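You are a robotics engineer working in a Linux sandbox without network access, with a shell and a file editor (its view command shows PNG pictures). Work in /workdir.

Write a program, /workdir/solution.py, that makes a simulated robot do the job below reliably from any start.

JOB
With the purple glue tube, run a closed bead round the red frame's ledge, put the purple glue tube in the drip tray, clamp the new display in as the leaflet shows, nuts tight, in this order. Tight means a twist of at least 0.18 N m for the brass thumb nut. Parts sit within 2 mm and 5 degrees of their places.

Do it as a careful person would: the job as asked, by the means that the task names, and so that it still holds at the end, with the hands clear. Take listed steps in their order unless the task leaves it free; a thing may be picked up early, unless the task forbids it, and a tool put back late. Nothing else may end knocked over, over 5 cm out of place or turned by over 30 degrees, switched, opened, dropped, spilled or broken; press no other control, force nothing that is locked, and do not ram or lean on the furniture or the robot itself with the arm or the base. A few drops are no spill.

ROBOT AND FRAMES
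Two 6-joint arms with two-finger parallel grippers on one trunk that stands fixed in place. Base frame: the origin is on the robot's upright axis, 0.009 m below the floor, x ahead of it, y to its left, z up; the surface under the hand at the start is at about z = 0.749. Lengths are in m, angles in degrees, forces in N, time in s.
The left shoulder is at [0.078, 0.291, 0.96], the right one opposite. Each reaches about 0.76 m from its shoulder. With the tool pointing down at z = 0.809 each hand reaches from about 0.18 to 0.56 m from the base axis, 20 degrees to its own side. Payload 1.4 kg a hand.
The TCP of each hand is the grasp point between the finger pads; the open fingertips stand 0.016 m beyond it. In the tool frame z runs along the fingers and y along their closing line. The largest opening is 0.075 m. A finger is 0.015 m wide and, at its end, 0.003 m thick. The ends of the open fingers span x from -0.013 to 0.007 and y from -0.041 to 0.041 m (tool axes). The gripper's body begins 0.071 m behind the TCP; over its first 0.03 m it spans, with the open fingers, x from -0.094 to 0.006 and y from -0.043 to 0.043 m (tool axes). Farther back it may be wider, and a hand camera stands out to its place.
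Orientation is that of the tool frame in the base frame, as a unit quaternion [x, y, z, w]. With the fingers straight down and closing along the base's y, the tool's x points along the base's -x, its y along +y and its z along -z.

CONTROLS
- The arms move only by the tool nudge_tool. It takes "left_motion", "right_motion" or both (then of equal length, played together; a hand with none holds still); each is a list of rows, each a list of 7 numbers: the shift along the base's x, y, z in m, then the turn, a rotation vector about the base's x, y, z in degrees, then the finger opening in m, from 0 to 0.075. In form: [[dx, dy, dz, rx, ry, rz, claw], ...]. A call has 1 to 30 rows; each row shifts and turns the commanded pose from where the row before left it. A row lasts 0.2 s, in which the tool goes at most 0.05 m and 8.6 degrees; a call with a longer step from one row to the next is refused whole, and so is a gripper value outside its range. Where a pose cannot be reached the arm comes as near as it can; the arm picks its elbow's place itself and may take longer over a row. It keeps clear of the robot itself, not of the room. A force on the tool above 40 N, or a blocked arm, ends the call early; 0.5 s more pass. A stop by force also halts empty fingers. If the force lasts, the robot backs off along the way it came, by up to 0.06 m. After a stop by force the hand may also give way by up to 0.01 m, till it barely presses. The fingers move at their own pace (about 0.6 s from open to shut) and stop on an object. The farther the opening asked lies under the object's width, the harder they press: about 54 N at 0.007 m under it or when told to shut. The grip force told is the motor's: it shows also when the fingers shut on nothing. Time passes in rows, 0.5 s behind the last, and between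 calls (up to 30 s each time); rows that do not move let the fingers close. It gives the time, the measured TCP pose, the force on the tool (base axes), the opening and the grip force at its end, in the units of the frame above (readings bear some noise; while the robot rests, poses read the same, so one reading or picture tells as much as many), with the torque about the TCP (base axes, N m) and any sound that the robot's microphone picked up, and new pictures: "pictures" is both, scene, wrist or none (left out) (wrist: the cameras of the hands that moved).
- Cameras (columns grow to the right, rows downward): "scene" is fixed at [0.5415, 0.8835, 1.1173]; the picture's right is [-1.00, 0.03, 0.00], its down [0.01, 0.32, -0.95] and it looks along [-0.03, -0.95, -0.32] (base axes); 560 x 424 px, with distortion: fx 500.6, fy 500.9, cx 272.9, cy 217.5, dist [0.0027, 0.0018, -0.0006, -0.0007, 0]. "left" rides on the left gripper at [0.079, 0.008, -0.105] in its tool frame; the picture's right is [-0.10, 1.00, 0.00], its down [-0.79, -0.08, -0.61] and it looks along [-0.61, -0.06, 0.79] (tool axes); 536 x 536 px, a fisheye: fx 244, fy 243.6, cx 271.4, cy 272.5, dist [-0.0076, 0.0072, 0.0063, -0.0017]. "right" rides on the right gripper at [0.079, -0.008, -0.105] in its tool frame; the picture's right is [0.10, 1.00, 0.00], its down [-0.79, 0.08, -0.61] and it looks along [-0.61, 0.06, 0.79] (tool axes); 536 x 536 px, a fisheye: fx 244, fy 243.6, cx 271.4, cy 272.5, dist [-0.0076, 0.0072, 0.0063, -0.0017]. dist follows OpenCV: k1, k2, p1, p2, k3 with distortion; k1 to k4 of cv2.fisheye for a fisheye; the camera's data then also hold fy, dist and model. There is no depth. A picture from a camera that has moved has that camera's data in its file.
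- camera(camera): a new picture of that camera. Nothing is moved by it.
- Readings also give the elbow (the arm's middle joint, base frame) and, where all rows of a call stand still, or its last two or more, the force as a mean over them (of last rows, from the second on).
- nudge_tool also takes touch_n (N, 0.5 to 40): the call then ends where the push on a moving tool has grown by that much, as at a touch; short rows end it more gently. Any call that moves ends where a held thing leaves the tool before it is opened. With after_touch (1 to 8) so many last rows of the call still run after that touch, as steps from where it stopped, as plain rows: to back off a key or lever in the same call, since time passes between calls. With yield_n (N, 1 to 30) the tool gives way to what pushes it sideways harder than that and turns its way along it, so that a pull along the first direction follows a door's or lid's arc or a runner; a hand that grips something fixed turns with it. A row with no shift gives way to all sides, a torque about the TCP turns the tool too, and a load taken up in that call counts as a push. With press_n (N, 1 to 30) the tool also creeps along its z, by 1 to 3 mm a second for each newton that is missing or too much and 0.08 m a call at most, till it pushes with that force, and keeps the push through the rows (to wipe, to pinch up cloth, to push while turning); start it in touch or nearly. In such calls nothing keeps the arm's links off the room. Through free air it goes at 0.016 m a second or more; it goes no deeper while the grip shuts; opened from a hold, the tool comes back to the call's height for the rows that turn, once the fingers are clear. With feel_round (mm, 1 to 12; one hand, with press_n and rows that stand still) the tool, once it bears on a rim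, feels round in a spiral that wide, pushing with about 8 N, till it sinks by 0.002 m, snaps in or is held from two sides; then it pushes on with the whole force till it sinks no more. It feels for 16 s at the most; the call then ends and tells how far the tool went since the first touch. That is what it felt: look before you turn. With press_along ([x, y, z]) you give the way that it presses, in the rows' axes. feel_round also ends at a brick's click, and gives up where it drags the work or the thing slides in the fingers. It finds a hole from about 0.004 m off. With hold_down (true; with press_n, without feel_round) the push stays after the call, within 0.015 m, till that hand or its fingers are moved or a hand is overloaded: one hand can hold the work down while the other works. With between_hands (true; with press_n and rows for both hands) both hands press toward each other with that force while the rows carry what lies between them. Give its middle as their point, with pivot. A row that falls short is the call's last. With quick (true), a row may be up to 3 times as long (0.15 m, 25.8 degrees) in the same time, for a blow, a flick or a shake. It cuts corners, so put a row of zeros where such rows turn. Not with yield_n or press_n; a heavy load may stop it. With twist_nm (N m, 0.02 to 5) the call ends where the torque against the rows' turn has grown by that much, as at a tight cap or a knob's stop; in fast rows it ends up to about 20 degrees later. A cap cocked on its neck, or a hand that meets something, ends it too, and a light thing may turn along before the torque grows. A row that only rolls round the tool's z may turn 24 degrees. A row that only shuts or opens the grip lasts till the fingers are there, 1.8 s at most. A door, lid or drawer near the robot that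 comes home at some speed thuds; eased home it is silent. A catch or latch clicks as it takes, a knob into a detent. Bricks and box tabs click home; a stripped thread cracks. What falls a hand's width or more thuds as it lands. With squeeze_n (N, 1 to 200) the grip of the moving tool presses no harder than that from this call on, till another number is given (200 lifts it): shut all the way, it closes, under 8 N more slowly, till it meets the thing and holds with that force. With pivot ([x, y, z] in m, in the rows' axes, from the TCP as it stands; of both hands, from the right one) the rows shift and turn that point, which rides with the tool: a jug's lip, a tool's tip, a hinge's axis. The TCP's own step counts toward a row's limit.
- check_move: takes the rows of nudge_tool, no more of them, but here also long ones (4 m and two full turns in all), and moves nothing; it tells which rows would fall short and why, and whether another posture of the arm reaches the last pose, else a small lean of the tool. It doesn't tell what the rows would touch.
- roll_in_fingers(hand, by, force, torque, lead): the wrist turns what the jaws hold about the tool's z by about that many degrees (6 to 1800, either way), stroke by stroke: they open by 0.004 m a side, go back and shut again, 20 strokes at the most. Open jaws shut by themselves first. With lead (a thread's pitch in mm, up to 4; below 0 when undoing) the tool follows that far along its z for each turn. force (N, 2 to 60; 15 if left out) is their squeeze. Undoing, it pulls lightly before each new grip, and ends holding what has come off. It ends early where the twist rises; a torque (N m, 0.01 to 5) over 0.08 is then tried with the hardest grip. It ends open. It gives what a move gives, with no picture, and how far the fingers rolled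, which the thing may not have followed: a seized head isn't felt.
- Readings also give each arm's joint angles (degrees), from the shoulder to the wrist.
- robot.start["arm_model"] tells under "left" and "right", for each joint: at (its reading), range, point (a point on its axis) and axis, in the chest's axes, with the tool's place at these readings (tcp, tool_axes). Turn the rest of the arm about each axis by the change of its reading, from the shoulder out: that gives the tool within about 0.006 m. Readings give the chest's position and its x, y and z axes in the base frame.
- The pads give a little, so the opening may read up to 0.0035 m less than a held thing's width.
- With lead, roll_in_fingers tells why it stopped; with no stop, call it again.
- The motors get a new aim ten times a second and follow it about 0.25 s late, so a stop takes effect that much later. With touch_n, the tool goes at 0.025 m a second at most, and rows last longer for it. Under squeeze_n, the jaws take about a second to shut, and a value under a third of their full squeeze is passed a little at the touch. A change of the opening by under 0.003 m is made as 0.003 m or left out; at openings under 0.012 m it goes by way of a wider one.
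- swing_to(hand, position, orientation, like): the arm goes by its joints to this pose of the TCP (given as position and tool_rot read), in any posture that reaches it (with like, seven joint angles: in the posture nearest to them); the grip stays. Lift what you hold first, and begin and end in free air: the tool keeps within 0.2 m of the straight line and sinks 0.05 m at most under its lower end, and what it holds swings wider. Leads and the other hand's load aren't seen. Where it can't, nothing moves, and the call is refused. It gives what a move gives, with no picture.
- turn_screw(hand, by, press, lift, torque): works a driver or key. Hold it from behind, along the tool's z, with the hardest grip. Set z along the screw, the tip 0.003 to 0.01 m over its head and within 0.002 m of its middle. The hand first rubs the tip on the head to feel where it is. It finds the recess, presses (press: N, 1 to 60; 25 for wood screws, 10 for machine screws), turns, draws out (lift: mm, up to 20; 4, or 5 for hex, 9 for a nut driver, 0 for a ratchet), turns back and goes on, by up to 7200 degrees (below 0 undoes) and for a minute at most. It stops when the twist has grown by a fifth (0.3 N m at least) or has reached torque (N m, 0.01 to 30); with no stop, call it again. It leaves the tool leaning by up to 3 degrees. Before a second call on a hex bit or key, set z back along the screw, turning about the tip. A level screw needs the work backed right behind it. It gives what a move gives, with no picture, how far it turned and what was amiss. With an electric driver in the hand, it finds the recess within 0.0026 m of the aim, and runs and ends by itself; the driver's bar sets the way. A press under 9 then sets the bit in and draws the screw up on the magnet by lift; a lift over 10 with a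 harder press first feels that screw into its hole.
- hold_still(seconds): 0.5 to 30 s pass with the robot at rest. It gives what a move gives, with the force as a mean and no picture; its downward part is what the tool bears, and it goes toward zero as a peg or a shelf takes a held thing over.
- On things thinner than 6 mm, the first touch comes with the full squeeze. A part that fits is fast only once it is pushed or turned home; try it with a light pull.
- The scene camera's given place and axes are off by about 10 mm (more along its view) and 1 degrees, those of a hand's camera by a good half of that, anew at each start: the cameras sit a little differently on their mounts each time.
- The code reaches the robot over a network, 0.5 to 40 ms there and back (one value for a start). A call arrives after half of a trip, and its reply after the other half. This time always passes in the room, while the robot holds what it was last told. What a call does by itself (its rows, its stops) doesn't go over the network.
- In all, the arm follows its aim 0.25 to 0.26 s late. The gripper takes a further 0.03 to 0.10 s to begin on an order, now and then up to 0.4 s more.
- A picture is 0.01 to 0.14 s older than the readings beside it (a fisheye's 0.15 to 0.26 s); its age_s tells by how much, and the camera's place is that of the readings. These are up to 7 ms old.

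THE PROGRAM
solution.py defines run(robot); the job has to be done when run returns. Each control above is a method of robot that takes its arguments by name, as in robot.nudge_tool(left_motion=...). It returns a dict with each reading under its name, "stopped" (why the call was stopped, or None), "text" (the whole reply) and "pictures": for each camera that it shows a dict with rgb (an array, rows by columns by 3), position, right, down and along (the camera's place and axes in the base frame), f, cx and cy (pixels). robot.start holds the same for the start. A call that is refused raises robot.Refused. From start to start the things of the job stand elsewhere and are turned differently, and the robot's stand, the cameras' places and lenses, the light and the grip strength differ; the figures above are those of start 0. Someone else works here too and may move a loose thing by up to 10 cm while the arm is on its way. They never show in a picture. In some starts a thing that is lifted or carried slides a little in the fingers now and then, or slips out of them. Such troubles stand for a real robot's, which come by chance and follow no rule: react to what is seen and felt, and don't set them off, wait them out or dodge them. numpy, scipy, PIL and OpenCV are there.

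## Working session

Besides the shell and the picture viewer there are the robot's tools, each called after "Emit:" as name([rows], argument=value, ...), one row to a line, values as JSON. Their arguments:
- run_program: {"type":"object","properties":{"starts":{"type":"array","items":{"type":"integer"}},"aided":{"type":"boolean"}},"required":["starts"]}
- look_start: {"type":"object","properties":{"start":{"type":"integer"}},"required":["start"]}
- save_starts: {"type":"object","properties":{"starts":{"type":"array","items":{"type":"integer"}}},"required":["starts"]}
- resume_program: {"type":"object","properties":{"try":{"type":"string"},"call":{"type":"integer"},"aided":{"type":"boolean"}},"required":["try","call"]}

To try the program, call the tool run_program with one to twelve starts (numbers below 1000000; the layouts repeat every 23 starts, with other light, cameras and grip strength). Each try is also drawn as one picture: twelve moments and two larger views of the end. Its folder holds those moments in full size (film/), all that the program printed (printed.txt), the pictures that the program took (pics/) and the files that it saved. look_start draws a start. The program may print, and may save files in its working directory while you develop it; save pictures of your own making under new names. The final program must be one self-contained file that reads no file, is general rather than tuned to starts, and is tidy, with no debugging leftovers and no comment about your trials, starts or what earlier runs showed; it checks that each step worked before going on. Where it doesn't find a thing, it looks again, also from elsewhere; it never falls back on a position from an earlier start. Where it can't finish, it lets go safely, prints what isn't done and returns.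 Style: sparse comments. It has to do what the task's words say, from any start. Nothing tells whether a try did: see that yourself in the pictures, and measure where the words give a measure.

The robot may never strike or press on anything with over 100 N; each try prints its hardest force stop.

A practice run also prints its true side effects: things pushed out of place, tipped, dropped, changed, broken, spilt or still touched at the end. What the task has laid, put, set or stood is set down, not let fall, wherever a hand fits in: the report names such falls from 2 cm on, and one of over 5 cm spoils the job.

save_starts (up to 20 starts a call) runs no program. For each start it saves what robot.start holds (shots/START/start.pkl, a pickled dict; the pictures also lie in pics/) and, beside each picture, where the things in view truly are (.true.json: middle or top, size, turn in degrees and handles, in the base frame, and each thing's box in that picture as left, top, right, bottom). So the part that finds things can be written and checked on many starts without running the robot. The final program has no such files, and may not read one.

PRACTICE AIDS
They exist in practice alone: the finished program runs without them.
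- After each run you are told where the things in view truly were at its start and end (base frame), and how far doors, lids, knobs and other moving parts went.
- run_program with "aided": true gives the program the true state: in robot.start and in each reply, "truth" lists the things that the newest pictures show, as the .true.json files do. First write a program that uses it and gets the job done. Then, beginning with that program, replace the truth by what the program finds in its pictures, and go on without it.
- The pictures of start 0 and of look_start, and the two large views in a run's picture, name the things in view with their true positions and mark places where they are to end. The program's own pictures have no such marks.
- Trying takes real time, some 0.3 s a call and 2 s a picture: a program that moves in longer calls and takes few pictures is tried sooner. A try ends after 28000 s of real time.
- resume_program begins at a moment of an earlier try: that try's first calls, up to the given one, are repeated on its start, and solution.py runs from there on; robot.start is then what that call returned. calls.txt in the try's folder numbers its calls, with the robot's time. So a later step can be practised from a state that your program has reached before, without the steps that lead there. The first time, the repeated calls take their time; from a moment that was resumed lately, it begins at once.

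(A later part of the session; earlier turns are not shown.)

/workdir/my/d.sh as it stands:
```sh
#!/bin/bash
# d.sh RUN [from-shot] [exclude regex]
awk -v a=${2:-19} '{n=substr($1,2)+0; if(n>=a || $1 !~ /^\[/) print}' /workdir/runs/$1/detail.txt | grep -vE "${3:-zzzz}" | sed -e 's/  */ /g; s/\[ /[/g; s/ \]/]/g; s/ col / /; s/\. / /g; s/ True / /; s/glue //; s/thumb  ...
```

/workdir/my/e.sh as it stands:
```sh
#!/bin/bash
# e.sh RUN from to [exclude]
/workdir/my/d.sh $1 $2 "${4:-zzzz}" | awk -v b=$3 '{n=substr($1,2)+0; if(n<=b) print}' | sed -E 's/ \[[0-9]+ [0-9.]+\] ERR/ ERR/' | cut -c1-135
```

```bash
cd /workdir && cat src/arm.py
```

```text
# ----------------------------------------------------------------- one arm

DOWN = np.diag([-1.0, 1, -1])
JOINTS = np.arange(6)


class Setback(Exception):
    """A step did not work out and may be tried again."""


def facing(azimuth, tilt=0.0, lean=0.0):
    """Tool axes: fingers down, tipped outward by tilt and sideways by lean, seen along azimuth."""
    return rot(Z * azimuth) @ rot(X * lean) @ rot(-Y * tilt) @ DOWN


def moved(T, shift):
    return pose(T[:3, 3] + shift, T[:3, :3])


def gap(A, B, point=(0, 0, 0)):
    """Shift of a point that rides along, and turn, that lead from pose A to pose B."""
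    return np.r_[apply(B, point) - apply(A, point), rotvec(B @ inv(A))]


def between(A, B, share):
    step = gap(A, B) * share
    return pose(A[:3, 3] + step[:3], rot(step[3:]) @ A[:3, :3])


def line(A, B, stride):
    step = gap(A, B)
    count = max(1, math.ceil(max(norm(step[:3]) / stride, norm(step[3:]) / rad(5))))
    return [between(A, B, (k + 1) / count) for k in range(count)]


class Friction:
    """Running estimate of each joint's dead band: its middle, its half width and the kick that just moves it."""

    USUAL = rad([[0, -0.15, -0.2, -0.05, 0, 0], [0.6, 1.15, 0.9, 0.9, 0.7, 0.5], [0.5, 1.3, 0.9, 0.4, 0.5, 0.4]])
    DOUBT = rad([[0.15, 0.3, 0.35, 0.45, 0.2, 0.2], [0.1, 0.25, 0.2, 0.1, 0.1, 0.08], [0.2, 0.5, 0.4, 0.2, 0.15, 0.15]])
    JITTER = rad([0.2, 0.25, 0.25, 0.27, 0.2, 0.2])
    REST = rad([0.35, 0.7, 0.5, 0.5, 0.35, 0.3])
    YIELD = np.array([0.45, 0.65, 0.58, 0.45, 0.42, 0.36])
    PASSED = 0.65
    # A kick would fling the arm across the free play of its first joint.
    KICKED = JOINTS > 0

    def __init__(self):
        self.state = self.USUAL.copy()
        self.wide = np.einsum("kj,kl->jkl", self.DOUBT ** 2, np.eye(3))
        self.cover = self.wide.copy()
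        self.burden = np.zeros(6)

    @property
    def middle(self):
        return self.state[0] + self.burden

    def forget(self, share):
        share = min(share, 1)
        self.cover += share * (self.wide - self.cover)
        self.state[1:] += 0.4 * share * (self.USUAL - self.state)[1:]

    def learn(self, slopes, surprise, used, noise):
        H = np.array(slopes).T
        spread = np.einsum("jkl,jl->jk", self.cover, H)
        gain = spread / ((spread * H).sum(1) + noise ** 2)[:, None] * used[:, None]
        self.state += gain.T * np.clip(surprise, -rad(1.2), rad(1.2))
        self.cover -= np.einsum("jk,jl->jkl", gain, spread)
        self.forget(0.02)

    def lead(self, change):
        return self.middle + self.state[1] * np.clip(change / rad(0.12), -1, 1)

    def held(self, lag, went, wanted, rough=1.0):
        way = np.sign(np.where(abs(went) > rad(0.1), went, wanted))
        surprise = lag - self.middle - way * self.state[1]
        stuck = (abs(went) <= rad(0.1)) & (surprise * way > 0)
        self.learn([way * way, way, 0 * way], surprise + stuck * way * self.JITTER / 2,
                   stuck | (abs(went) > rad(0.1)), self.JITTER * rough)

    def kick(self, change):
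        way = np.sign(change) * self.KICKED
        rest = np.where(self.KICKED, self.middle + way * self.REST, change + self.lead(change))
        return rest, way * np.clip(self.state[2] + abs(change) / self.YIELD, 0, rad(4))

    def kicked(self, went, wanted):
        way = np.sign(wanted)
        surprise = (wanted - went) * way / self.YIELD + (went * way < rad(0.03)) * self.JITTER / 2
        self.learn([way / self.PASSED, 0 * way, way * way], surprise, way != 0, self.JITTER * 1.3)


def sighting(view, fit, shift=0.0, turn=0.0):
    """A landmark's pose in the camera's frame, with the matrix that whitens its errors."""
    seen = inv(view.pose) @ fit.pose
    lever = np.eye(6)
    lever[:3, 3:] = np.cross(np.eye(3), inv(seen)[:3, 3])
    cover = 2 * fit.cover + lever * np.repeat([shift, turn], 3) ** 2 @ lever.T
    return view.q, seen, np.linalg.inv(np.linalg.cholesky(cover))


def sag(q):
    lift, fore, hand = np.cumsum(q[1:4])
    fore, level = math.cos(fore - 0.24), math.cos(hand)
    return rad([0, 0.22 * math.sin(lift) + 0.14 * fore + 0.04 * level, 0.43 * fore + 0.12 * level,
                0.73 * level, -0.62 * math.sin(q[4]) * math.sin(hand), 0])


class Arm:
    """Commands one soft arm in joint space and keeps track of where its tool truly is."""

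    PLAY = rad(0.16)
    STIFFNESS = np.array([80, 80, 80, 40, 10, 10])
    # Joint offsets, shift and tilt of the foot, length of the upper arm.
    USUAL = np.r_[np.zeros(10), rad(-0.95), 0]
    DOUBT = np.r_[rad([2, 0.3, 0.4, 3.5, 1.5, 3]), 0.025, 0.025, 0.02, rad([0.3, 0.3]), 0.002]

    def __init__(self, robot, side):
        start = robot.start
        self.robot, self.side = robot, side
        self.chain, self.true = Chain(side, start), Chain(side, start)
        self.adjust(self.USUAL)
        self.local = np.zeros(6)
        self.q = self.chain.joints(start)
        self.log = []  #DEV
        self.claw = OPEN
        self.load = None
        self.friction = Friction()
        self.note(start)
        self.aim, self.calls = self.read, 0
        self.sightings = []
        self.lens = View(start["pictures"][side])
        self.mount = self.lens.pose = find_mount(self.lens, side, self.read, self.opening)

    def note(self, reply):
        self.reply = reply
        self.opening = reply[self.side + "_opening"]
        self.read = pose(reply[self.side + "_position"], Rotation.from_quat(reply[self.side + "_tool_rot"]).as_matrix())
        q = self.chain.joints(reply)
        weight = np.repeat([7.0, 0.9], 3)
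        J = self.jacobian(q) * weight[:, None]
        q = q + np.linalg.solve(J.T @ J + np.eye(6), J.T @ (weight * gap(self.chain.forward(q), self.read)))
        self.play = q[0] - self.PLAY, q[0] + self.PLAY
        q[0] = np.clip(self.q[0], *self.play)
        self.q = q
        self.friction.burden = J[2] / weight[2] / self.STIFFNESS * (self.load.weight if self.load else 0)

    def jacobian(self, q, point=(0, 0, 0)):
        T = self.chain.forward(q)
        return np.stack([gap(T, self.chain.forward(q + 1e-5 * d), point) / 1e-5 for d in np.eye(6)], 1)

    def adjust(self, errors):
        self.errors = errors
        self.true.UPPER = Chain.UPPER + errors[11]
        self.base = pose(self.chain.foot + errors[6:9], rot([*errors[9:11], 0])) @ pose(-self.chain.foot)

    def place(self, q):
        return self.base @ self.true.forward(q + self.errors[:6] + self.local + sag(q))

    @property
    def tool(self):
        return self.place(self.q)

    def solve(self, T):
        q = self.true.inverse(inv(self.base) @ T)
        if q is None:
            return None
        q = q - self.errors[:6] - self.local
        q = q - sag(q)
        return q if (q > Chain.LOW).all() and (q < Chain.HIGH).all() else None

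    def reach(self, T):
        q = self.solve(T)
        if q is None:
            raise Setback(f"the {self.side} arm does not reach there")
        return q

    def bearing(self, point):
        x, y = (point - self.chain.foot)[:2]
        return math.atan2(y, x)

    def misfit(self, sighting, mark, change=0):
        q, seen, whiten = sighting
        return whiten @ gap(np.eye(4), inv(mark) @ self.place(q + change) @ self.mount @ seen)

    def calibrate(self, mark):
        """Fit the arm's errors to all sightings of a landmark."""
        def residuals(x):
            self.adjust(self.USUAL + x * self.DOUBT)
            return np.concatenate([x, *(self.misfit(sighting, mark) for sighting in self.sightings)])

        self.local = np.zeros(6)
        residuals(least_squares(residuals, (self.errors - self.USUAL) / self.DOUBT, loss="soft_l1", f_scale=3).x)

    def pin(self, sighting, mark):
        """Take up what is left of the arm's error in this posture."""
        def residuals(change):
            return np.r_[self.misfit(sighting, mark, change), (self.local + change) / rad(0.25)]

        change = least_squares(residuals, np.zeros(6), x_scale=0.01).x
        slack = (JOINTS == 0) * (np.clip(self.q[0] + change[0], *self.play) - self.q[0])
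        self.q, self.local = self.q + slack, self.local + change - slack

    def send(self, path, **options):
        for row in range(0, len(path), 30):
            rows = []
            for q in path[row:row + 30]:
                T = self.chain.forward(q)
                step = gap(self.aim, T)
                rows.append([*step[:3].tolist(), *deg(step[3:]).tolist(), float(self.claw)])
                self.aim = T
            try:
                reply = self.robot.nudge_tool(**{self.side + "_motion": rows}, **options)
            except self.robot.Refused as why:
                reply = dict(self.reply, stopped=str(why))
            self.note(reply)
            self.calls += 1
            self.log.append((np.array(path[row:row + 30]), self.claw, {k: v for k, v in reply.items() if k.startswith(self.side) or k == "clock"}, self.q))  #DEV
            [print("   >>", x) for x in reply["text"].split("\n") if "joints allow" not in x and (":" not in x[:24] or "reach" in x or not x.startswith(("clock", "left", "right", "chest")))]  #DEV
            short = reply["stopped"] or "out of reach" in reply["text"]
            try:
                self.feel_load()
            finally:
                if short:
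                    self.rejoin()
            if short:
                raise Setback(f"a move of the {self.side} arm was cut short ({reply['stopped'] or 'out of reach'})")

    def feel_load(self):
        thing = self.load
        if thing:
            thing.pose = self.tool @ thing.hold
            if self.opening < thing.width - 0.009 or "left the tool" in str(self.reply["stopped"]):
                self.load, thing.lost = None, True
                raise Setback(f"the {thing.name} slipped out of the fingers")

    def rejoin(self):
        """Make the commanded pose known again: it is lost in a move that is cut short, and drifts from call to call."""
        self.aim, self.calls = self.read, 0
        self.friction.state[0] = Friction.USUAL[0]
        with contextlib.suppress(self.robot.Refused):
            self.note(self.robot.swing_to(hand=self.side, position=self.reply[self.side + "_position"],
                                          orientation=self.reply[self.side + "_tool_rot"],
                                          like=self.reply[self.side + "_joint angles"]))

    def aimed(self):
        return self.chain.inverse(self.aim)

    def steps(self, a, b, speed=1.0):
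        poses = [self.chain.forward(a + (b - a) * t) for t in np.linspace(0, 1, 9)]
        gaps = np.array([gap(A, B) for A, B in zip(poses, poses[1:])])
        count = math.ceil(8 * max(norm(gaps[:, :3], axis=1).max() / 0.04, norm(gaps[:, 3:], axis=1).max() / rad(8)) / speed + 1e-6)
        return [a + (b - a) * (k + 1) / count for k in range(count)]

    def follow(self, commands, speed=1.0, rest=1, **options):
        path = [self.aimed()]
        for q in commands:
            path += self.steps(path[-1], q, speed)
        self.send(path[1:] + path[-1:] * rest, **options)

    def trace(self, path, free=True, **options):
        """Run through joint positions, each command led by the friction band."""
        before = self.q
        changes = np.diff([before, *path], axis=0)
        far = abs(changes).sum(0).max()
        options.setdefault("rest", 1 if far < rad(4) else 3)
        self.follow([q + self.friction.lead(change * min(len(path), 3)) for q, change in zip(path, changes)], **options)
        self.friction.forget(far / rad(60))
        if free:
            went = self.q - before if len(path) == 1 else changes[-1]
            self.friction.held(self.aimed() - self.q, went, changes[-1], 1 if far < rad(4) else 1.6)

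    def catch_up(self, q):
        """Lift the tool the rest of the way where friction has left it short of a posture."""
        for _ in range(3):
            if self.place(q)[2, 3] - self.tool[2, 3] > 0.006:
                self.follow([np.clip(self.aimed() + q - self.q, Chain.LOW - 0.04, Chain.HIGH + 0.04)])

    def glide(self, T, speed=0.04, **options):
        self.trace([self.reach(P) for P in line(self.tool, T, 0.2 * speed)], **options)

    def grip(self, opening, rows=4, **options):
        self.claw = opening
        self.follow([self.q + self.friction.middle], rest=rows - 1, **options)

    def clasp(self, force, width=0.0):
        for _ in range(8):
            before = self.opening
            self.grip(0, 4, squeeze_n=force)
            if before - self.opening < 0.0005 or self.opening < width:
                return

    def pulse(self, change, free=True):
        before = self.q
        rest, kick = self.friction.kick(change)
        self.follow([before + rest, before + rest + kick, before + rest], 1.2)
        if free:
            went, kicked = self.q - before, Friction.KICKED
            self.friction.kicked(went, change * kicked)
            self.friction.held(self.aimed() - self.q, went * ~kicked, change * ~kicked, 0.6)
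        self.log[-1] += (change,)  #DEV

    def twist(self, point):
        """The torque on the tool about the upright through a point."""
        return (self.reply[self.side + "_moment"] + np.cross(self.tool[:3, 3] - point, self.reply[self.side + "_contact_force"]))[2]

    def miss(self, T, point, within):
        """How far the tool is off T, in units of the tolerances (mm and degrees)."""
        return gap(self.tool, T, point) / metric(within)

    def settle(self, T, point=(0, 0, 0), within=(1, 1, 1, 1.5, 1.5, 1.5), tries=12, free=True):
        """Kick the joints over their friction in small pulses till the tool is at T."""
        scatter = rad([0.09, 0.13, 0.14, 0.13, 0.07, 0.07])
        for left in range(tries, -1, -1):
            error = self.miss(T, point, within)
            if norm(error.reshape(2, 3), axis=1).max() < 1:
                return True
            if not left:
                return False
            J = self.jacobian(self.q, point) / metric(within)[:, None]
            plans = []
            for mask in range(1, 64):
                used = (mask >> JOINTS) & 1 > 0
                change = np.zeros(6)
                change[used] = np.linalg.lstsq(J[:, used], error, rcond=None)[0]
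                plans.append((norm(error - J @ change) ** 2 + 0.3 * norm(J * scatter * used) ** 2, change))
            change = min(plans, key=first)[1]
            self.pulse(change * min(1, rad(0.9) / abs(change).max()), free)

    def ease(self, T, point=(0, 0, 0), within=(1, 1, 1, 1.5, 1.5, 1.5), stride=0.004, free=True):
        for P in line(self.tool, T, stride)[:-1]:
            self.settle(P, point, np.multiply(within, 1.5), 3, free)
        return self.settle(T, point, within, 12 if free else 4, free)

    def look(self):
        for _ in range(4):
            before = self.q
            self.note(self.robot.hold_still(seconds=0.5))
            if abs(self.q - before).max() < rad(0.1):
                break
        self.feel_load()
        reply = self.robot.camera(camera=self.side)
        view = View(reply["pictures"][self.side])
        view.q, view.pose = self.q, self.tool @ self.mount
        self.truth = reply.get("truth"); DEV.shots += 1  #DEV
        self.log.append(("look", self.q, self.opening, view.pose, DEV.shots, self.truth, self.load and self.load.pose))  #DEV
        return view.without(self.tool, gripper_solids(self.opening))
```

Emit:
resume_program(try="044_start46", call=1344, aided=true)

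```text
start 46: the program ran to its end; ended at 1699 s after 109 calls; force stops 0; side effects: none; picture: runs/045_start46/film.png
truly, at the start (base frame, m): purple glue tube middle [0.619, 0.012, 0.837], turned 13.0 degrees; red frame middle [0.506, 0.077, 0.764], turned 174.0 degrees; drip top [0.692, 0.205, 0.752], turned -94.0 degrees; new display middle [0.476, 0.345, 0.761], turned 170.0 degrees; rubber press pad middle [0.58, 0.328, 0.765], turned -100.0 degrees; clear press plate middle [0.507, -0.112, 0.778], turned 179.0 degrees; brass thumb nut middle [0.481, 0.203, 0.758], turned -50.0 degrees; brass thumb nut middle [0.707, 0.045, 0.755], turned -76.0 degrees; brass thumb nut middle [0.333, -0.117, 0.755], turned 22.0 degrees; brass thumb nut middle [0.5, -0.32, 0.755], turned -46.0 degrees; clamp rest middle [0.497, -0.158, 0.754], turned -96.0 degrees; display rest middle [0.525, 0.337, 0.754], turned -100.0 degrees; glue stand middle [0.619, 0.012, 0.779], turned -77.0 degrees; teal mister middle [0.489, -0.388, 0.802], turned -96.0 degrees; drip tray middle [0.692, 0.205, 0.757], turned -94.0 degrees; cleaning caddy middle [0.361, -0.456, 0.765], turned -96.0 degrees
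truly, at the end (base frame, m): purple glue tube middle [0.674, 0.234, 0.763], turned -7.0 degrees; red frame middle [0.505, 0.077, 0.764], turned 174.0 degrees; drip top [0.692, 0.206, 0.752], turned -93.0 degrees; new display middle [0.505, 0.077, 0.766], turned 175.0 degrees; rubber press pad middle [0.504, 0.077, 0.771], turned 85.0 degrees; clear press plate middle [0.505, 0.077, 0.793], turned -95.0 degrees; brass thumb nut middle [0.562, 0.138, 0.791], turned 14.0 degrees; brass thumb nut middle [0.707, 0.045, 0.755], turned -76.0 degrees; brass thumb nut middle [0.333, -0.117, 0.755], turned 22.0 degrees; brass thumb nut middle [0.5, -0.32, 0.755], turned -46.0 degrees; glue stand middle [0.619, 0.012, 0.779], turned -77.0 degrees; drip tray middle [0.692, 0.206, 0.757], turned -93.0 degrees; display rest middle [0.525, 0.337, 0.754], turned -100.0 degrees; cleaning caddy middle [0.361, -0.456, 0.765], turned -96.0 degrees; yellow lens brush middle [0.47, -0.467, 0.8], turned -96.0 degrees; teal mister middle [0.489, -0.388, 0.802], turned -96.0 degrees
 pics 306 cpu 3
```

```bash
cd /workdir && cat runs/045_start46/detail.txt | cut -c1-200 | head -60; my/e.sh 044_start46 296 312 | cut -c1-170 | head -50
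```

```text
[303] strokes left 21 30.0
[303] T 22 ('red', 0, 0, 4, 174.0) ('new', 1, 0, 6, 174.0) ('rub', 0, 1, 11, 84.0) ('cle', 1, 0, 33, -96.0) ('bra', 49, 67, 36, -159.0)
[303] T 15 ('red', 0, 0, 4, 174.0) ('new', 1, 0, 6, 174.0) ('rub', 0, 1, 11, 84.0) ('cle', 1, 0, 33, -96.0) ('bra', 49, 67, 36, -159.0)
[304] anchor left 343 0.74 [0.2 1.3 0.4]
[304] gauge thumb nut 73 0.76 True d [ -0.6   0.5   0.3   0.    0.  110.1] at [50.3 66.  29.8 -0.   0.   5.1] col [80. 81.] ERR [ 1.  -0.5  0.8]
[305] anchor left 320 0.67 [ 0.   0.3 -0.1]
[305] gauge thumb nut 99 0.86 True d [ 0.3  0.2  0.1  0.   0.  -0. ] at [50.2 66.2 29.9  0.   0.   5.1] col [70. 73.] ERR [ 0.9 -0.3  0.9]
[305] T 19 ('red', 0, 0, 4, 174.0) ('new', 1, 0, 6, 174.0) ('rub', 0, 1, 11, 84.0) ('cle', 1, 0, 33, -96.0) ('bra', 49, 67, 36, 51.0)
[305]   stroke 0 7 11
[305] T 22 ('red', 0, 0, 4, 174.0) ('new', 0, 0, 6, 174.0) ('rub', 0, 1, 11, 85.0) ('cle', 0, 0, 33, -96.0) ('bra', 49, 67, 36, 51.0)
[305] T 19 ('red', 0, 0, 4, 174.0) ('new', 0, 0, 6, 174.0) ('rub', 0, 1, 11, 85.0) ('cle', 0, 0, 33, -96.0) ('bra', 49, 67, 35, -98.0)
[305]   stroke 0 8 11
[305] T 22 ('red', 0, 0, 4, 174.0) ('new', 0, 0, 6, 174.0) ('rub', 0, 1, 11, 85.0) ('cle', 0, 0, 33, -96.0) ('bra', 49, 67, 35, -98.0)
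[305] T 19 ('red', 0, 0, 4, 174.0) ('new', 0, 0, 6, 174.0) ('rub', 0, 1, 11, 85.0) ('cle', 0, 0, 33, -96.0) ('bra', 49, 67, 35, 113.0)
[305]   stroke 0 5 13
[305] T 21 ('red', 0, 0, 4, 174.0) ('new', 0, 0, 6, 174.0) ('rub', -1, 0, 11, 85.0) ('cle', 0, 0, 33, -96.0) ('bra', 49, 67, 35, 113.0)
[305] T 19 ('red', 0, 0, 4, 174.0) ('new', 0, 0, 6, 174.0) ('rub', -1, 0, 11, 85.0) ('cle', 0, 0, 33, -96.0) ('bra', 49, 67, 34, -36.0)
[305]   stroke 0 9 9
[305] T 21 ('red', 0, 0, 4, 174.0) ('new', 0, -1, 6, 174.0) ('rub', -1, 0, 11, 85.0) ('cle', 0, -1, 33, -96.0) ('bra', 49, 67, 34, -35.0)
[305] T 19 ('red', 0, 0, 4, 174.0) ('new', 0, -1, 6, 174.0) ('rub', -1, 0, 11, 85.0) ('cle', 0, -1, 33, -96.0) ('bra', 49, 67, 34, 177.0)
[305]   stroke 0 8 9
[305] T 21 ('red', 0, 0, 4, 174.0) ('new', -1, 0, 6, 174.0) ('rub', -1, 0, 11, 85.0) ('cle', -1, -1, 33, -96.0) ('bra', 49, 67, 34, 177.0)
[305] T 19 ('red', 0, 0, 4, 174.0) ('new', -1, 0, 6, 174.0) ('rub', -1, 0, 11, 85.0) ('cle', -1, -1, 33, -96.0) ('bra', 49, 67, 33, 30.0)
[305]   stroke 0 11 10
[305] T 21 ('red', 0, 0, 4, 174.0) ('new', -1, 0, 6, 174.0) ('rub', -2, 1, 11, 85.0) ('cle', -1, 0, 33, -96.0) ('bra', 49, 67, 33, 30.0)
[305] T 19 ('red', 0, 0, 4, 174.0) ('new', -1, 0, 6, 174.0) ('rub', -2, 1, 11, 85.0) ('cle', -1, 0, 33, -96.0) ('bra', 49, 67, 33, -116.0)
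[305]   stroke 0 6 14
[305] T 21 ('red', -1, 0, 4, 174.0) ('new', -1, 0, 6, 174.0) ('rub', -2, 0, 11, 85.0) ('cle', -1, 0, 33, -96.0) ('bra', 49, 67, 33, -116.0)
[305] T 19 ('red', -1, 0, 4, 174.0) ('new', -1, 0, 6, 174.0) ('rub', -2, 0, 11, 85.0) ('cle', -1, 0, 33, -96.0) ('bra', 49, 67, 33, 100.0)
[305]   stroke 0 5 12
[305] T 21 ('red', -1, 0, 4, 174.0) ('new', -1, 0, 6, 174.0) ('rub', -2, 0, 11, 85.0) ('cle', -1, 0, 33, -96.0) ('bra', 49, 67, 33, 100.0)
[305] T 19 ('red', -1, 0, 4, 174.0) ('new', -1, 0, 6, 174.0) ('rub', -2, 0, 11, 85.0) ('cle', -1, 0, 33, -96.0) ('bra', 49, 67, 32, -48.0)
[305]   stroke 0 8 9
[305] T 21 ('red', -1, 0, 4, 174.0) ('new', -1, 0, 6, 175.0) ('rub', -2, 1, 11, 85.0) ('cle', -1, 0, 33, -95.0) ('bra', 49, 67, 32, -48.0)
[305] T 19 ('red', -1, 0, 4, 174.0) ('new', -1, 0, 6, 175.0) ('rub', -2, 1, 11, 85.0) ('cle', -1, 0, 33, -95.0) ('bra', 49, 67, 32, 163.0)
[305]   stroke 0 7 14
[305] T 21 ('red', -1, 0, 4, 174.0) ('new', -1, 0, 6, 175.0) ('rub', -2, 0, 11, 85.0) ('cle', -1, 0, 33, -95.0) ('bra', 49, 67, 32, 163.0)
[305] T 19 ('red', -1, 0, 4, 174.0) ('new', -1, 0, 6, 175.0) ('rub', -2, 0, 11, 85.0) ('cle', -1, 0, 33, -95.0) ('bra', 49, 67, 31, 14.0)
[305]   stroke 0 7 10
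[305] T 21 ('red', -1, 0, 4, 174.0) ('new', -1, 0, 6, 175.0) ('rub', -2, 0, 11, 85.0) ('cle', -1, 0, 33, -95.0) ('bra', 49, 67, 31, 14.0)
[306] anchor left 269 0.58 [0.7 0.5 0.3]
[306] gauge thumb nut 96 0.84 True d [ 0.1  0.2  0.7 -0.   0.  -0. ] at [50.1 66.2 26.  -0.   0.   5.1] col [74. 75.] ERR [ 0.7 -0.3  2. ]
[306] T 7 ('red', -1, 0, 4, 174.0) ('new', -1, 0, 6, 175.0) ('rub', -2, 0, 11, 85.0) ('cle', -1, 0, 33, -95.0) ('bra', 49, 67, 31, 14.0)
[296] anchor right 767 0.78 [-0 0 0.]
[297] anchor left 620 0.66 [0.1 -0 0.8]
[297] measure4 nut 168 0.81 d [0.1 0.1 -0.1 0.7 0.2 -0.] at [50.1 66.1 37.8 0.5 2 -104.2] ERR [0.9 -0.7 0.8]
[297] align [-0.3 -0.1 -0.4 -1.1 -0.4 -0.2]
[298] anchor right 753 0.76 [0 0.1 -0.1]
[299] anchor left 617 0.66 [-0.1 -0.2 -0.4]
[299] measure6 nut 168 0.82 d [-0.1 0.1 0 0.7 0.1 -0.] at [49.8 65.6 37.5 -0.1 2 -104.8] ERR [0.6 -1 0.5]
[299] align [0.5 0.7 0 -0.9 -0.7 -0.]
[300] anchor right 741 0.78 [0 0 0.]
[301] anchor left 597 0.63 [-0.1 0 -0.2]
[301] measure8 nut 154 0.74 d [-0 0.1 0 0.2 -0.1 -0.] at [50 65.8 29.9 0.4 1.8 -105.1] ERR [0.8 -0.9 0.9]
[301] thread [0 -0.2 -7.6]
[302] anchor left 568 0.64 [-0.2 -0 -0.8]
[303] anchor right 728 0.77 [0 0 -0.]
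[303] refit nut 116 0.66 d [0.9 -0.6 0.5 -1.4 -4.1 0.] at [50.9 65.5 29.5 3.2 -3.9 -104.9] ERR [1.1 -0.9 0.5]
[303] check nut [0.2 1 0.5 0 0 0.]
[303] == step 6 nut 1 onto its stud 1516.6 cpu 133
[303] strokes left 21 30.0
[304] anchor left 352 0.76 [0.3 1.4 0.5]
[304] gauge nut 72 0.75 d [-0.6 0.5 0.3 0 0 110.1] at [50.3 66 29.8 -0 0 5.1] ERR [1 -0.5 0.8]
[305] anchor left 342 0.72 [0.1 0.3 0.1]
[305] gauge nut 105 0.91 d [0.3 0.1 0.1 0 0 -0.] at [50.2 66.1 29.9 0 0 5.1] ERR [0.9 -0.4 0.9]
[305] stroke 0 7 11
[305] stroke 0 9 9
[305] stroke 0 12 15
[305] stroke 0 9 13
[305] stroke 0 14 12
[305] stroke 0 9 14
[305] stroke 0 7 10
[305] stroke 0 8 11
[305] stroke 0 10 12
[305] stroke 0 6 13
[305] stroke 0 11 13
[306] WEAK left 252 0.54 [-0.2 -1.3 1.1]
[306] gauge nut 95 0.83 d [0.3 -0.2 1.5 0 -0 -0.] at [50.3 65.8 26.9 0 -0 5.1] ERR [1 -0.7 2.9]
[306] == step 7 nut 1 down to the plate 1699.1 cpu 135
[306] choose nut left cost 0.4 q [-52 60 -28 56 -4 -97.]
[307] refit nut 76 0.78 d [-0.7 -0.4 0.3 -4.8 2.8 -0.] at [-151.5 -212.3 -12 -4.9 2.5 5.2] ERR [0.6 -0.6 -0.]
[308] refit nut 49 0.70 d [-1.4 1.2 1.2 0.3 -0.6 0.] at [-152.9 -211.2 -10.9 0.3 -0.6 5.1] ERR [-1.2 -0.2 1.1]
[308] refit nut 97 0.58 d [1.7 -1.4 -1.3 -5.8 -1.9 0.] at [-151.1 -212.4 -12.1 -5.7 -2.2 5.1] ERR [0.3 -0.7 -0.2]
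[309] refit nut 43 0.61 d [-0.5 1.7 0 -0 -0.1 0.] at [-151.8 -210.8 -12.1 -0 -0.1 5.3] ERR [-0 0.2 -0.1]
[309] gripped nut 0.0248 32.3
[309] bring cost 0.1 [-31 53 -25 60 -1 -86.]
[310] WEAK right 433 0.45 [-2 3.5 2.9]
[311] WEAK left 286 0.54 [-0.2 -0.3 -5.]
[311] measure2 nut 138 0.50 d [-1.3 -2.3 3.1 -4 2.8 0.1] at [-52.3 -63.2 47.8 -2 3.3 15.5] ERR [-1 -2.3 -1.2]
[312] WEAK right 403 0.48 [1.3 -2.7 -2.5]
```

```bash
cd /workdir && cat src/look.py src/things.py
```

```text
# ------------------------------------------------------------ finding things

class Lookout(Bench):
    """Finds the things and keeps both arms calibrated on the press."""

    SURVEY = [(20, 0.25, 10), (15, 0.47, 25), (-12, 0.5, 30), (-40, 0.48, 25), (-55, 0.3, 5), (-15, 0.25, 5)]

    def __init__(self, robot):
        super().__init__(robot)
        self.frame = np.eye(4)
        self.fitted = []

    def look(self, arm):
        other = self.other(arm)
        joints = balls(other, other.q)[[4, 7, 8, 10], :3]
        cube = box(*[(-0.035, 0.035)] * 3)
        view = arm.look()
        nearer = np.sign(view.within(other.tool).pose[1, 3])
        view = view.without(other.tool, gripper_solids(other.opening, [nearer] if other.load in self.nuts else (1, -1)))
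        return view.without(np.eye(4), [np.r_[a + cube, b + cube] for a, b in zip(joints, joints[1:])])

    def unloaded(self, view):
        for thing in filter(None, (arm.load for arm in self.arms)):
            view = view.without(thing.pose, thing.solids)
        return view

    def survey(self, arm):
        views = []
        for place in self.SURVEY:
            if arm.solve(self.berth(arm, *place)) is not None:
                self.travel(arm, self.berth(arm, *place))
                views.append(self.unloaded(self.look(arm)))
        return views

    def glances(self, arm, target, radius, count, eyes=()):
        views, shown = [], target + circle(radius, count=8)
        for _ in range(count):
            self.vantage(arm, target, shown, 0.15 + radius, afresh(target, [*eyes, *(view.pose[:3, 3] for view in views)], 50))
            views.append(self.unloaded(self.look(arm)))
        return views

    def watch(self, arm, target, distance, steep, coming=()):
        """Have the other hand's camera look on."""
        eye, shown = apply(arm.tool, arm.mount[:3, 3]), apply(self.press.pose, BASE_EDGES["at"][::15])
        fresh = afresh(target, eye, steep)

        def past_fingers(back):
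            return 2 * fresh(back) + 8 * (unit(back * [1, 1, 0.2]) @ arm.tool[:3, 1]) ** 12

        self.vantage(self.other(arm), target, shown, distance, past_fingers if arm.load in self.nuts else fresh, coming)

    def take_stock(self):
        for arm in self.arms:
            self.park(arm)
        everything = []
        for arm in self.arms:
            views = self.survey(arm)
            self.calibrate(arm, views)
            views += self.glances(arm, self.press.centre, 0.1, 3)
            self.calibrate(arm, views[-3:])
            self.park(arm)
            for view in views:
                view.pose = arm.place(view.q) @ arm.mount
            everything += views
        for thing in self.things[1:]:
            self.spot(thing, everything, BENCH, [thing.rest])
        self.ground = Ground(everything, self.table)
        self.posts = self.ground.posts
        for thing in (self.display, self.pad, self.tray, self.stand):
            if not thing.lost:
                self.posts = self.posts[norm(self.posts - thing.centre, axis=1) > 0.15]
        if self.tube.lost:
            self.search(self.tube)
        self.floor = self.table + 0.006

    def calibrate(self, arm, views):
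        seen = [(view, fits[0]) for view in views if (fits := self.press.candidates([view], BENCH + Z * (self.table - TABLE_Z), 2))]
        seen = [(view, fit) for view, fit in seen if fit.count > 150]
        if self.press.lost and seen:
            T = max((fit for _, fit in seen), key=counted).pose
            self.press.pose, self.press.lost = level(T), False
            self.table = T[2, 3] + TABLE_Z
        arm.sightings += [sighting(view, fit, 0.0005, rad(0.08)) for view, fit in seen]
        if not arm.sightings:
            raise Setback("the press with the red frame is not in sight")
        arm.calibrate(self.press.pose)

    def spot(self, thing, views, region, heights):
        rivals = [other for other in self.things if type(other) is type(thing) and other is not thing and not other.lost]
        fits = [fit for height in heights for fit in thing.candidates(views, region + Z * (self.table + height))
                if all(norm(gap(fit.pose, other.pose, Z * 0.007)[:3]) > 0.014 for other in rivals)]
        if fits:
            thing.pose, thing.lost = thing.upright(max(fits, key=merit).pose), False
            DEV.tell(self, "spot", thing, max(fits, key=merit))  #DEV
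        return bool(fits)

    def search(self, thing):
        """Look for a thing round its last place, then all over the bench."""
        heights = (0, 0.012, 0.024, 0.036) if thing.hand else (0, 0.012)
        free = [arm for arm in self.arms if not arm.load]
        if thing.pose is not None:
            target = np.r_[thing.centre[:2], self.table + 0.03]
            arm = min(self.arms, key=lambda arm: norm(target - arm.chain.foot) + 0.2 * (arm not in free))
            with contextlib.suppress(Setback):
                if self.spot(thing, self.glances(arm, target, 0.12, 4), around(target, 0.18), heights):
                    return
        if not self.spot(thing, [view for arm in free for view in self.survey(arm)], BENCH, heights):
            raise Setback(f"the {thing.name} is not in sight")

    def refit(self, thing, views, spread=None):
        fits = [thing.match(views, moved(thing.pose, shift), spread, prior=thing.pose) for shift in NEARBY]
        fit = max(fits, key=counted)
        DEV.tell(self, "refit", thing, fit)  #DEV
        if not fit.good:
            thing.lost = True
            raise Setback(f"the {thing.name} is not where it was")
        thing.pose = thing.upright(fit.pose)

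    def marks(self, eye):
        """The edges of the press as it now looks."""
        parts = [BASE_EDGES]
        if self.plate not in self.fitted:
            parts.append(shifted(RIM if self.fitted else FRAME_EDGES, self.frame))
        for thing in self.fitted[1:]:
            T = inv(self.press.pose) @ thing.pose
            parts.append(shifted(thing.edges(apply(inv(T), eye)), T))
        parts += [stud_edges(eye, stud) for k, stud in enumerate(STUDS) if all(nut.stud != k for nut in self.nuts)]
        return np.concatenate(parts)

    def find_marks(self, view):
        fits = []
        for thing in self.things:
            if thing.hand and not thing.lost and thing not in self.fitted:
                view = view.without(thing.pose, [KNOB, *SHEET_SIDES] if thing is self.plate else thing.solids)
        for shifts, spread, reaches, enough in (([0], 1, (6, 3, 2), 0.75), (NEARBY, 1, (10, 6, 3, 2), 0.5), (3 * NEARBY, 2.5, (16, 10, 6, 3, 2), 0)):
            fits += [Fit([view], self.marks, moved(self.press.pose, shift), np.repeat([5, 1], 3) * spread, reaches, self.press.pose)
                     for shift in shifts]
            if max(fits, key=counted).support > enough:
                break
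        return max(fits, key=counted)

    def anchor(self, arm):
        """A picture whose camera pose, and with it the hand's, is set right by the press."""
        view = self.look(arm)
        fit = self.find_marks(view)
        before = arm.tool  #DEV
        view.anchored = fit.count * fit.support > (28 if fit.support > 0.45 else 75)
        if view.anchored:
            if fit.support > 0.65 and fit.count > 150 and all(abs(q - arm.q).max() > rad(15) for q, _, _ in arm.sightings):
                arm.sightings.append(sighting(view, fit, 0.0005, rad(0.08)))
                arm.calibrate(self.press.pose)
            arm.pin(sighting(view, fit), self.press.pose)
            view.pose = arm.tool @ arm.mount
        DEV.say(f"{'anchor' if fit.support > 0.55 else 'WEAK'} {arm.side} {fit.count} {fit.support:.2f}", gap(before, arm.tool)[:3] / MM); arm.log[-1] += (view.pose,)  #DEV
        return view

    def follow_frame(self, views):
        """The frame lies loose between its guides."""
        views = [self.unloaded(view) for view in views]
        fit = Fit(views, RIM if self.fitted else FRAME_EDGES, self.press.pose @ self.frame, (0.7, 0.7, 0.01, 0.01, 0.01, 0.4), (4, 2))
        if fit.support > 0.6 and fit.count > 30:
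            self.frame = inv(self.press.pose) @ fit.pose
        DEV.say(f"frame {fit.count} {fit.support:.2f}", gap(np.eye(4), self.frame)[[0, 1, 5]] * [1000, 1000, 57.3])  #DEV

    def measure(self, arm):
        """See with both cameras how the held thing sits in the hand."""
        thing = arm.load
        views = [self.anchor(self.other(arm)), self.anchor(arm)]
        if not any(view.anchored for view in views):
            raise Setback("the press cannot be made out")
        fit = thing.track([view.within(arm.tool) for view in views])
        told = copy.copy(fit); told.pose = arm.tool @ fit.pose; DEV.tell(self, f"measure{len(thing.seen)}", thing, told, arm.tool @ thing.hold)  #DEV
        if fit.support < thing.sure * (0.65 if thing.rigid else 1) or fit.count < 15:
            raise Setback(f"the {thing.name} cannot be made out in the hand")
        thing.pose, thing.hold = arm.tool @ fit.pose, fit.pose
        if not self.fitted:
            self.follow_frame(views)
        return views


# ---------------------------------------------------- the things of the job

NEARBY = 0.005 * np.array([0 * X, X, -X, Y, -Y])


def level(T):
    return pose(T[:3, 3], rot(Z * math.atan2(T[1, 0], T[0, 0])))


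def merit(fit):
    return fit.support * fit.count ** 0.25


def blocks(*rows):
    """Rounded upright boxes from rows of (x, y, half x, half y, corner radius, bottom, top) in mm."""
    return np.array([[x, y, (low + high) / 2, a - r, b - r, (high - low) / 2, r] for x, y, a, b, r, low, high in rows]) * MM


def pinch(azimuth, tilt, clear, bite=0.007):
    """Tool pose whose fingertips end clear above a thing's underside and by bite past its middle."""
    height = clear + 0.007 * math.cos(tilt) + 0.006 * abs(math.sin(tilt))
    return pose(Z * height, facing(azimuth, tilt)) @ pose(Z * (bite - 0.016))


class Thing:
    """A thing of the job: how it looks, what room it takes and how it is held."""

    period, rest, size, sure = 180, 0.0, 0.05, 0.6
    spread, play, wobble = (6, 6, 8, 6, 6, 4), (2, 2, 2, 2, 2, 2), 0.0
    spots, tint = np.zeros((0, 3)), LIGHT
    squeeze, gape, weight, nearby, rigid = 12, OPEN, 0.0, 1.0, True

    def __init__(self, T=None):
        self.pose, self.lost = T, T is None
        self.home = self.hold = self.hand = None
        self.seen = []

    @property
    def centre(self):
        return apply(self.pose, self.blocks[0, :3])

    @property
    def in_hand(self):
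        return self.hand is not None and self.hand.load is self

    def distance(self, points):
        p = abs(apply(inv(self.pose), points)[:, None] - self.blocks[:, :3]) - self.blocks[:, 3:6]
        side = norm(np.maximum(p[..., :2], 0), axis=2) + np.minimum(p[..., :2].max(2), 0) - self.blocks[:, 6]
        outside = np.hypot(np.maximum(side, 0), np.maximum(p[..., 2], 0))
        return (outside + np.minimum(np.maximum(side, p[..., 2]), 0)).min()

    def near(self, T, within):
        return (abs(gap(np.eye(4), inv(T) @ self.pose)) < metric(within)).all()

    def coloured(self, views, T):
        shares = [np.zeros(0)]
        for view in views if len(self.spots) else []:
            uv = view.pixel(apply(T, self.spots))
            colour = view.sample(view.rgb, uv)[view.sees(uv)]
            shares.append(colour @ self.tint / (colour.mean(1) + 10))
        shares = np.concatenate(shares)
        self.shares = shares  #DEV
        return (shares < 0.15).sum() <= 0.25 * len(shares)

    def upright(self, T):
        return level(T) if T[2, 2] > math.cos(rad(self.wobble)) else T

    def match(self, views, guess, spread=None, reaches=(8, 4, 2), prior=None):
        fit = Fit(views, self.edges, guess, self.spread if spread is None else spread, reaches, prior)
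        close = min(norm(gap(view.pose, fit.pose)[:3]) for view in views) < 0.5
        fit.good = close and fit.support > self.sure and fit.count > 15 and self.coloured(views, fit.pose)
        return fit

    def polish(self, views, fit):
        """Hop out of a fit that has caught on other edges near by."""
        for _ in range(3):
            ray = unit(fit.pose[:3, 3] - views[-1].pose[:3, 3])
            hops = [0.003 * depth * ray + 0.25 * fit.pose[:3, :3] @ shift for depth in (0, 1, -1) for shift in NEARBY]
            best = max((self.match(views, moved(fit.pose, hop), self.play, (2.5, 2, 2), fit.pose) for hop in hops), key=counted)
            if best.count < 1.03 * fit.count + 2:
                break
            fit = best
        return fit

    def track(self, views):
        """The thing's pose in the hand, from views placed in the tool's frame."""
        fit = other = self.match(views, self.hold, self.play, (6, 3, 2))
        swings = [pose(axes=rot(Y * angle)) for angle in rad([-30, -20, -12, -5, 5, 12, 20, 30])]
        slides = [pose(shift * far) for shift in NEARBY[1:, [0, 2, 1]] for far in (1, 2.5)]
        for enough, slips in ((0.8, swings + slides), (0.52, [slide @ swing for slide in slides for swing in swings])):
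            if other.support < enough:
                other = max(other, *(self.match(views, T @ self.hold, self.play, (10, 5, 3, 2)) for T in slips), key=merit)
        if other.count > 1.2 * fit.count and other.support > 1.25 * fit.support:
            fit = other
        if not self.rigid:
            return fit
        fit, earlier, self.seen = self.polish(views, fit), self.seen[-6:], views
        if earlier:
            joint = self.polish(earlier + views, self.match(earlier + views, self.hold, self.play, (3, 2)))
            steady = self.match(views, joint.pose, np.full(6, 0.001), (2,))
            if steady.count > 0.87 * fit.count:
                fit, self.seen = steady, earlier + views
        return fit

    def seeds(self, views, ground, count):
        return scan(views, self.edges, ground, rad(np.arange(0, self.period, 5)), count)

    def candidates(self, views, ground, count=10):
        fits = [self.match(nearest(views, T @ pose(self.blocks[0, :3]), self.size), T) for T in self.seeds(views, ground, count)]
        return sorted((fit for fit in fits if fit.good), key=merit, reverse=True)

    def grasps(self):
        return [((tilt / 40) ** 2, pinch(rad(azimuth), rad(tilt), self.clear)) for azimuth in self.azimuths for tilt in self.tilts]

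    def stances(self):
        return [pose(axes=rot(Z * turn)) for turn in rad(np.arange(0, self.period, 30))]

    def approach(self, grasp, distance):
        return moved(self.pose @ grasp, Z * distance)

    def fills(self, opening):
        return -0.0045 < opening - self.width < 0.0012

    def held(self, tool):
        hold = inv(tool) @ self.pose
        middle = apply(hold, Z * inv(hold)[2, 3])
        return moved(hold, -Y * middle[1])


class Press(Thing):
    name, period, rest, sure = "press", 360, -TABLE_Z, 0.8
    spread = (20, 20, 30, 6, 6, 5)
    edges = PRESS_EDGES
    blocks = blocks((0, 0, 66, 112, 0, -12, 0), (0, 0, 36, 78, 8, 0, 6), *((x, y, 3, 3, 3, 0, 35) for x, y, _ in STUDS / MM))


class Tray(Thing):
    name = "drip tray"
    edges = TRAY_EDGES
    blocks = blocks((0, 0, 110, 42, 0, 0, 4), *((107 * s, 0, 3, 42, 0, 0, 18) for s in (1, -1)),
                    *((0, 40 * s, 110, 3, 0, 0, 18) for s in (1, -1)))


class Stand(Thing):
    name, period, size, sure = "glue stand", 1, 0.03, 0.33
    spread = (6, 6, 2, 0.1, 0.1, 1)
    edges = staticmethod(stand_edges)
    blocks = blocks((0, 0, 20, 20, 20, 0, 62), (0, 0, 35, 35, 35, 0, 5))


class Tube(Thing):
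    name, size, sure, lift = "glue tube", 0.02, 0.4, 0.09
    width, squeeze, gape, weight, rigid = 0.018, 8, 0.055, 0.4, False
    nearby = np.array([0.1, 1, 0.2, 1, 0.2, 0.5])
    spread, play = (5, 5, 5, 4, 4, 20), (4, 4, 3, 3, 3, 1)
    solids = TUBE_SOLIDS
    blocks = blocks((0, 0, 21, 12, 10, 22, 153), (0, 0, 3, 3, 3, 0, 22))
    sheathed = True

    def edges(self, eye):
        edges = np.concatenate([tube_outline(eye), tube_edges(eye)])
        return edges[edges["at"][:, 2] > 0.056 * self.sheathed]

    def seeds(self, views, ground, count):
        if self.sheathed:
            stands = scan(views, stand_edges, ground, np.zeros(1), 2)
            return [T @ pose(Z * 0.012, rot(Z * yaw)) for T in stands for yaw in rad([0, 45, 90, 135])]
        flat = self.lying(0, 90, 0, 0.083)
        ground, count = ground + Z * 0.016, count // 2
        outlined = scan(views, shifted(self.edges(Y), flat), ground, rad(np.arange(0, 360, 5)), count)
        ways = [self.lying(*way) for way in itertools.product((0, 180), (96, 84), (0, 30, -30), (0.075, 0.083, 0.091))]
        return [T @ way for T in (*outlined, *purple_patches(views, ground)) for way in ways]

    def candidates(self, views, ground, count=10):
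        return [fit for fit in super().candidates(views, ground, count) if self.sheathed or fit.support > 0.52]

    @staticmethod
    def lying(heading, pitch, roll, middle):
        return pose(-Z * 0.004, rot(Z * rad(heading)) @ rot(X * rad(pitch)) @ rot(Z * rad(roll))) @ pose(-Z * middle)

    def stances(self):
        return [moved(self.lying(heading, 80, roll, 0.076), Z * 0.028) for heading in range(0, 360, 30) for roll in range(0, 360, 45)]

    def grasps(self):
        turns, backs = (range(-30, 31, 15), [0]) if self.sheathed else (range(-90, 90, 15), [0.011])
        return [(((tilt - 55) / 20) ** 2 + abs(turn) / 20, pose(Z * 0.095, facing(rad(side + turn), rad(tilt))) @ pose(-Z * back))
                for side in (0, 180) for turn in turns for tilt in (45, 55, 65, 75, 90) for back in backs]

    def approach(self, grasp, distance):
        T = self.pose @ grasp
        return moved(T, -1.6 * distance * unit(T[:3, 2] * [1, 1, 0.3]) if self.sheathed else Z * distance)

    def fills(self, opening):
        return 0.011 < opening < 0.045

    def held(self, tool):
        hold = super().held(tool)
        return hold @ pose(axes=rot(Z * self.sheathed * wrap(math.atan2(-hold[1, 0], hold[1, 1]), np.pi)))


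class Display(Thing):
    name, period, rest = "display", 360, 0.012
    edges, solids = DISPLAY_EDGES, [DISPLAY_SOLID]
    blocks = blocks((0, 0, 34, 76.5, 8, 0, 3))
    spots, tint = circle(0.002, 0.003, (0, 0.062), 4), RED
    width, squeeze, weight, clear, lift = 0.068, 30, 0.6, -0.001, 0.03
    azimuths, tilts, turns = (-90, 90), range(-15, 46, 5), (0,)


class Pad(Thing):
    name, rest, sure = "rubber pad", 0.012, 0.48
    solids = [PAD_SOLID]
    blocks = blocks((0, 0, 28, 72, 0, 0, 8))
    spots, tint = rounded(0.02, 0.064, 0.008), ORANGE
    width, squeeze, weight, clear, lift = 0.056, 22, 0.7, 0.002, 0.03
    azimuths, tilts, turns = (-90, 90), range(-15, 46, 5), (0, 180)

    def edges(self, eye):
        """The rubber is narrower while it is squeezed."""
        return pad_edges(eye, 27.1 if self.in_hand else 27.83)


class Plate(Thing):
    name, rest, size, sure = "press plate", 0.012, 0.06, 0.55
    edges, solids, holes = staticmethod(plate_edges), [SHEET, KNOB], STUDS * [1, 1, 0]
    blocks = blocks((0, 0, 62, 84, 0, 0, 8), (0, 0, 15, 15, 15, 8, 35))
    width, squeeze, gape, weight, clear, lift = 0.03, 40, 0.06, 2.5, 0.014, 0.035
    azimuths, tilts, turns = range(0, 360, 10), range(0, 56, 5), (0, 180)

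    def stances(self):
        return [moved(T, Z * 0.009) for T in super().stances()]


class Nut(Thing):
    name, period, size, sure = "thumb nut", 1, 0.01, 0.42
    spread, play, wobble = (6, 6, 6, 10, 10, 0.01), (2, 2, 2, 0.5, 0.5, 0.01), 13
    solids, holes = [NUT_SOLID], np.zeros((1, 3))
    blocks = blocks((0, 0, 13, 13, 13, 0, 14))
    spots, tint = circle(0.007, 0.011, count=8), BRASS
    width, squeeze, gape, weight, clear, lift = 0.026, 30, 0.042, 0.5, 0.003, 0.03
    turns = range(0, 360, 15)
    stud, thread, drags = None, 0.0047, ()

    def edges(self, eye):
        """In the hand's shade, contrast tells more than colour."""
        brassy = nut_edges(eye)
        plain = brassy.copy()
        plain["kind"] = EITHER
        return np.concatenate([brassy, plain]) if self.in_hand else brassy

    @staticmethod
    def on_rim(heading):
        return pose(Z * 0.0125, rot(Z * rad(heading)) @ rot(Y * rad(90))) @ pose(-Z * 0.009)

    def seeds(self, views, ground, count):
        ways = [np.eye(4)]
        if self.home is not None:
            ways += [*map(self.on_rim, range(0, 360, 30)), pose(Z * 0.014, rot(Y * np.pi))]
        return [T @ way for T in super().seeds(views, ground, count) for way in ways]

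    def stances(self):
        return [np.eye(4), *map(self.on_rim, range(45, 360, 90) if self.pose[2, 2] < -0.5 else ())]

    def grasps(self):
        usual = itertools.product(self.turns, (0, 10, 20, 30, 40, 46, 50, 55, 60, 75, 90, 110, 130, 143, -130), [0.007])
        far = itertools.product(range(0, 360, 4), (46, 49, 52, 54), [0.003])
        return [(min(abs(tilt) / 40, 1.5) ** 2 + 500 * (0.007 - bite), pinch(rad(azimuth), rad(tilt), self.clear, bite))
                for azimuth, tilt, bite in (*usual, *far)]
```

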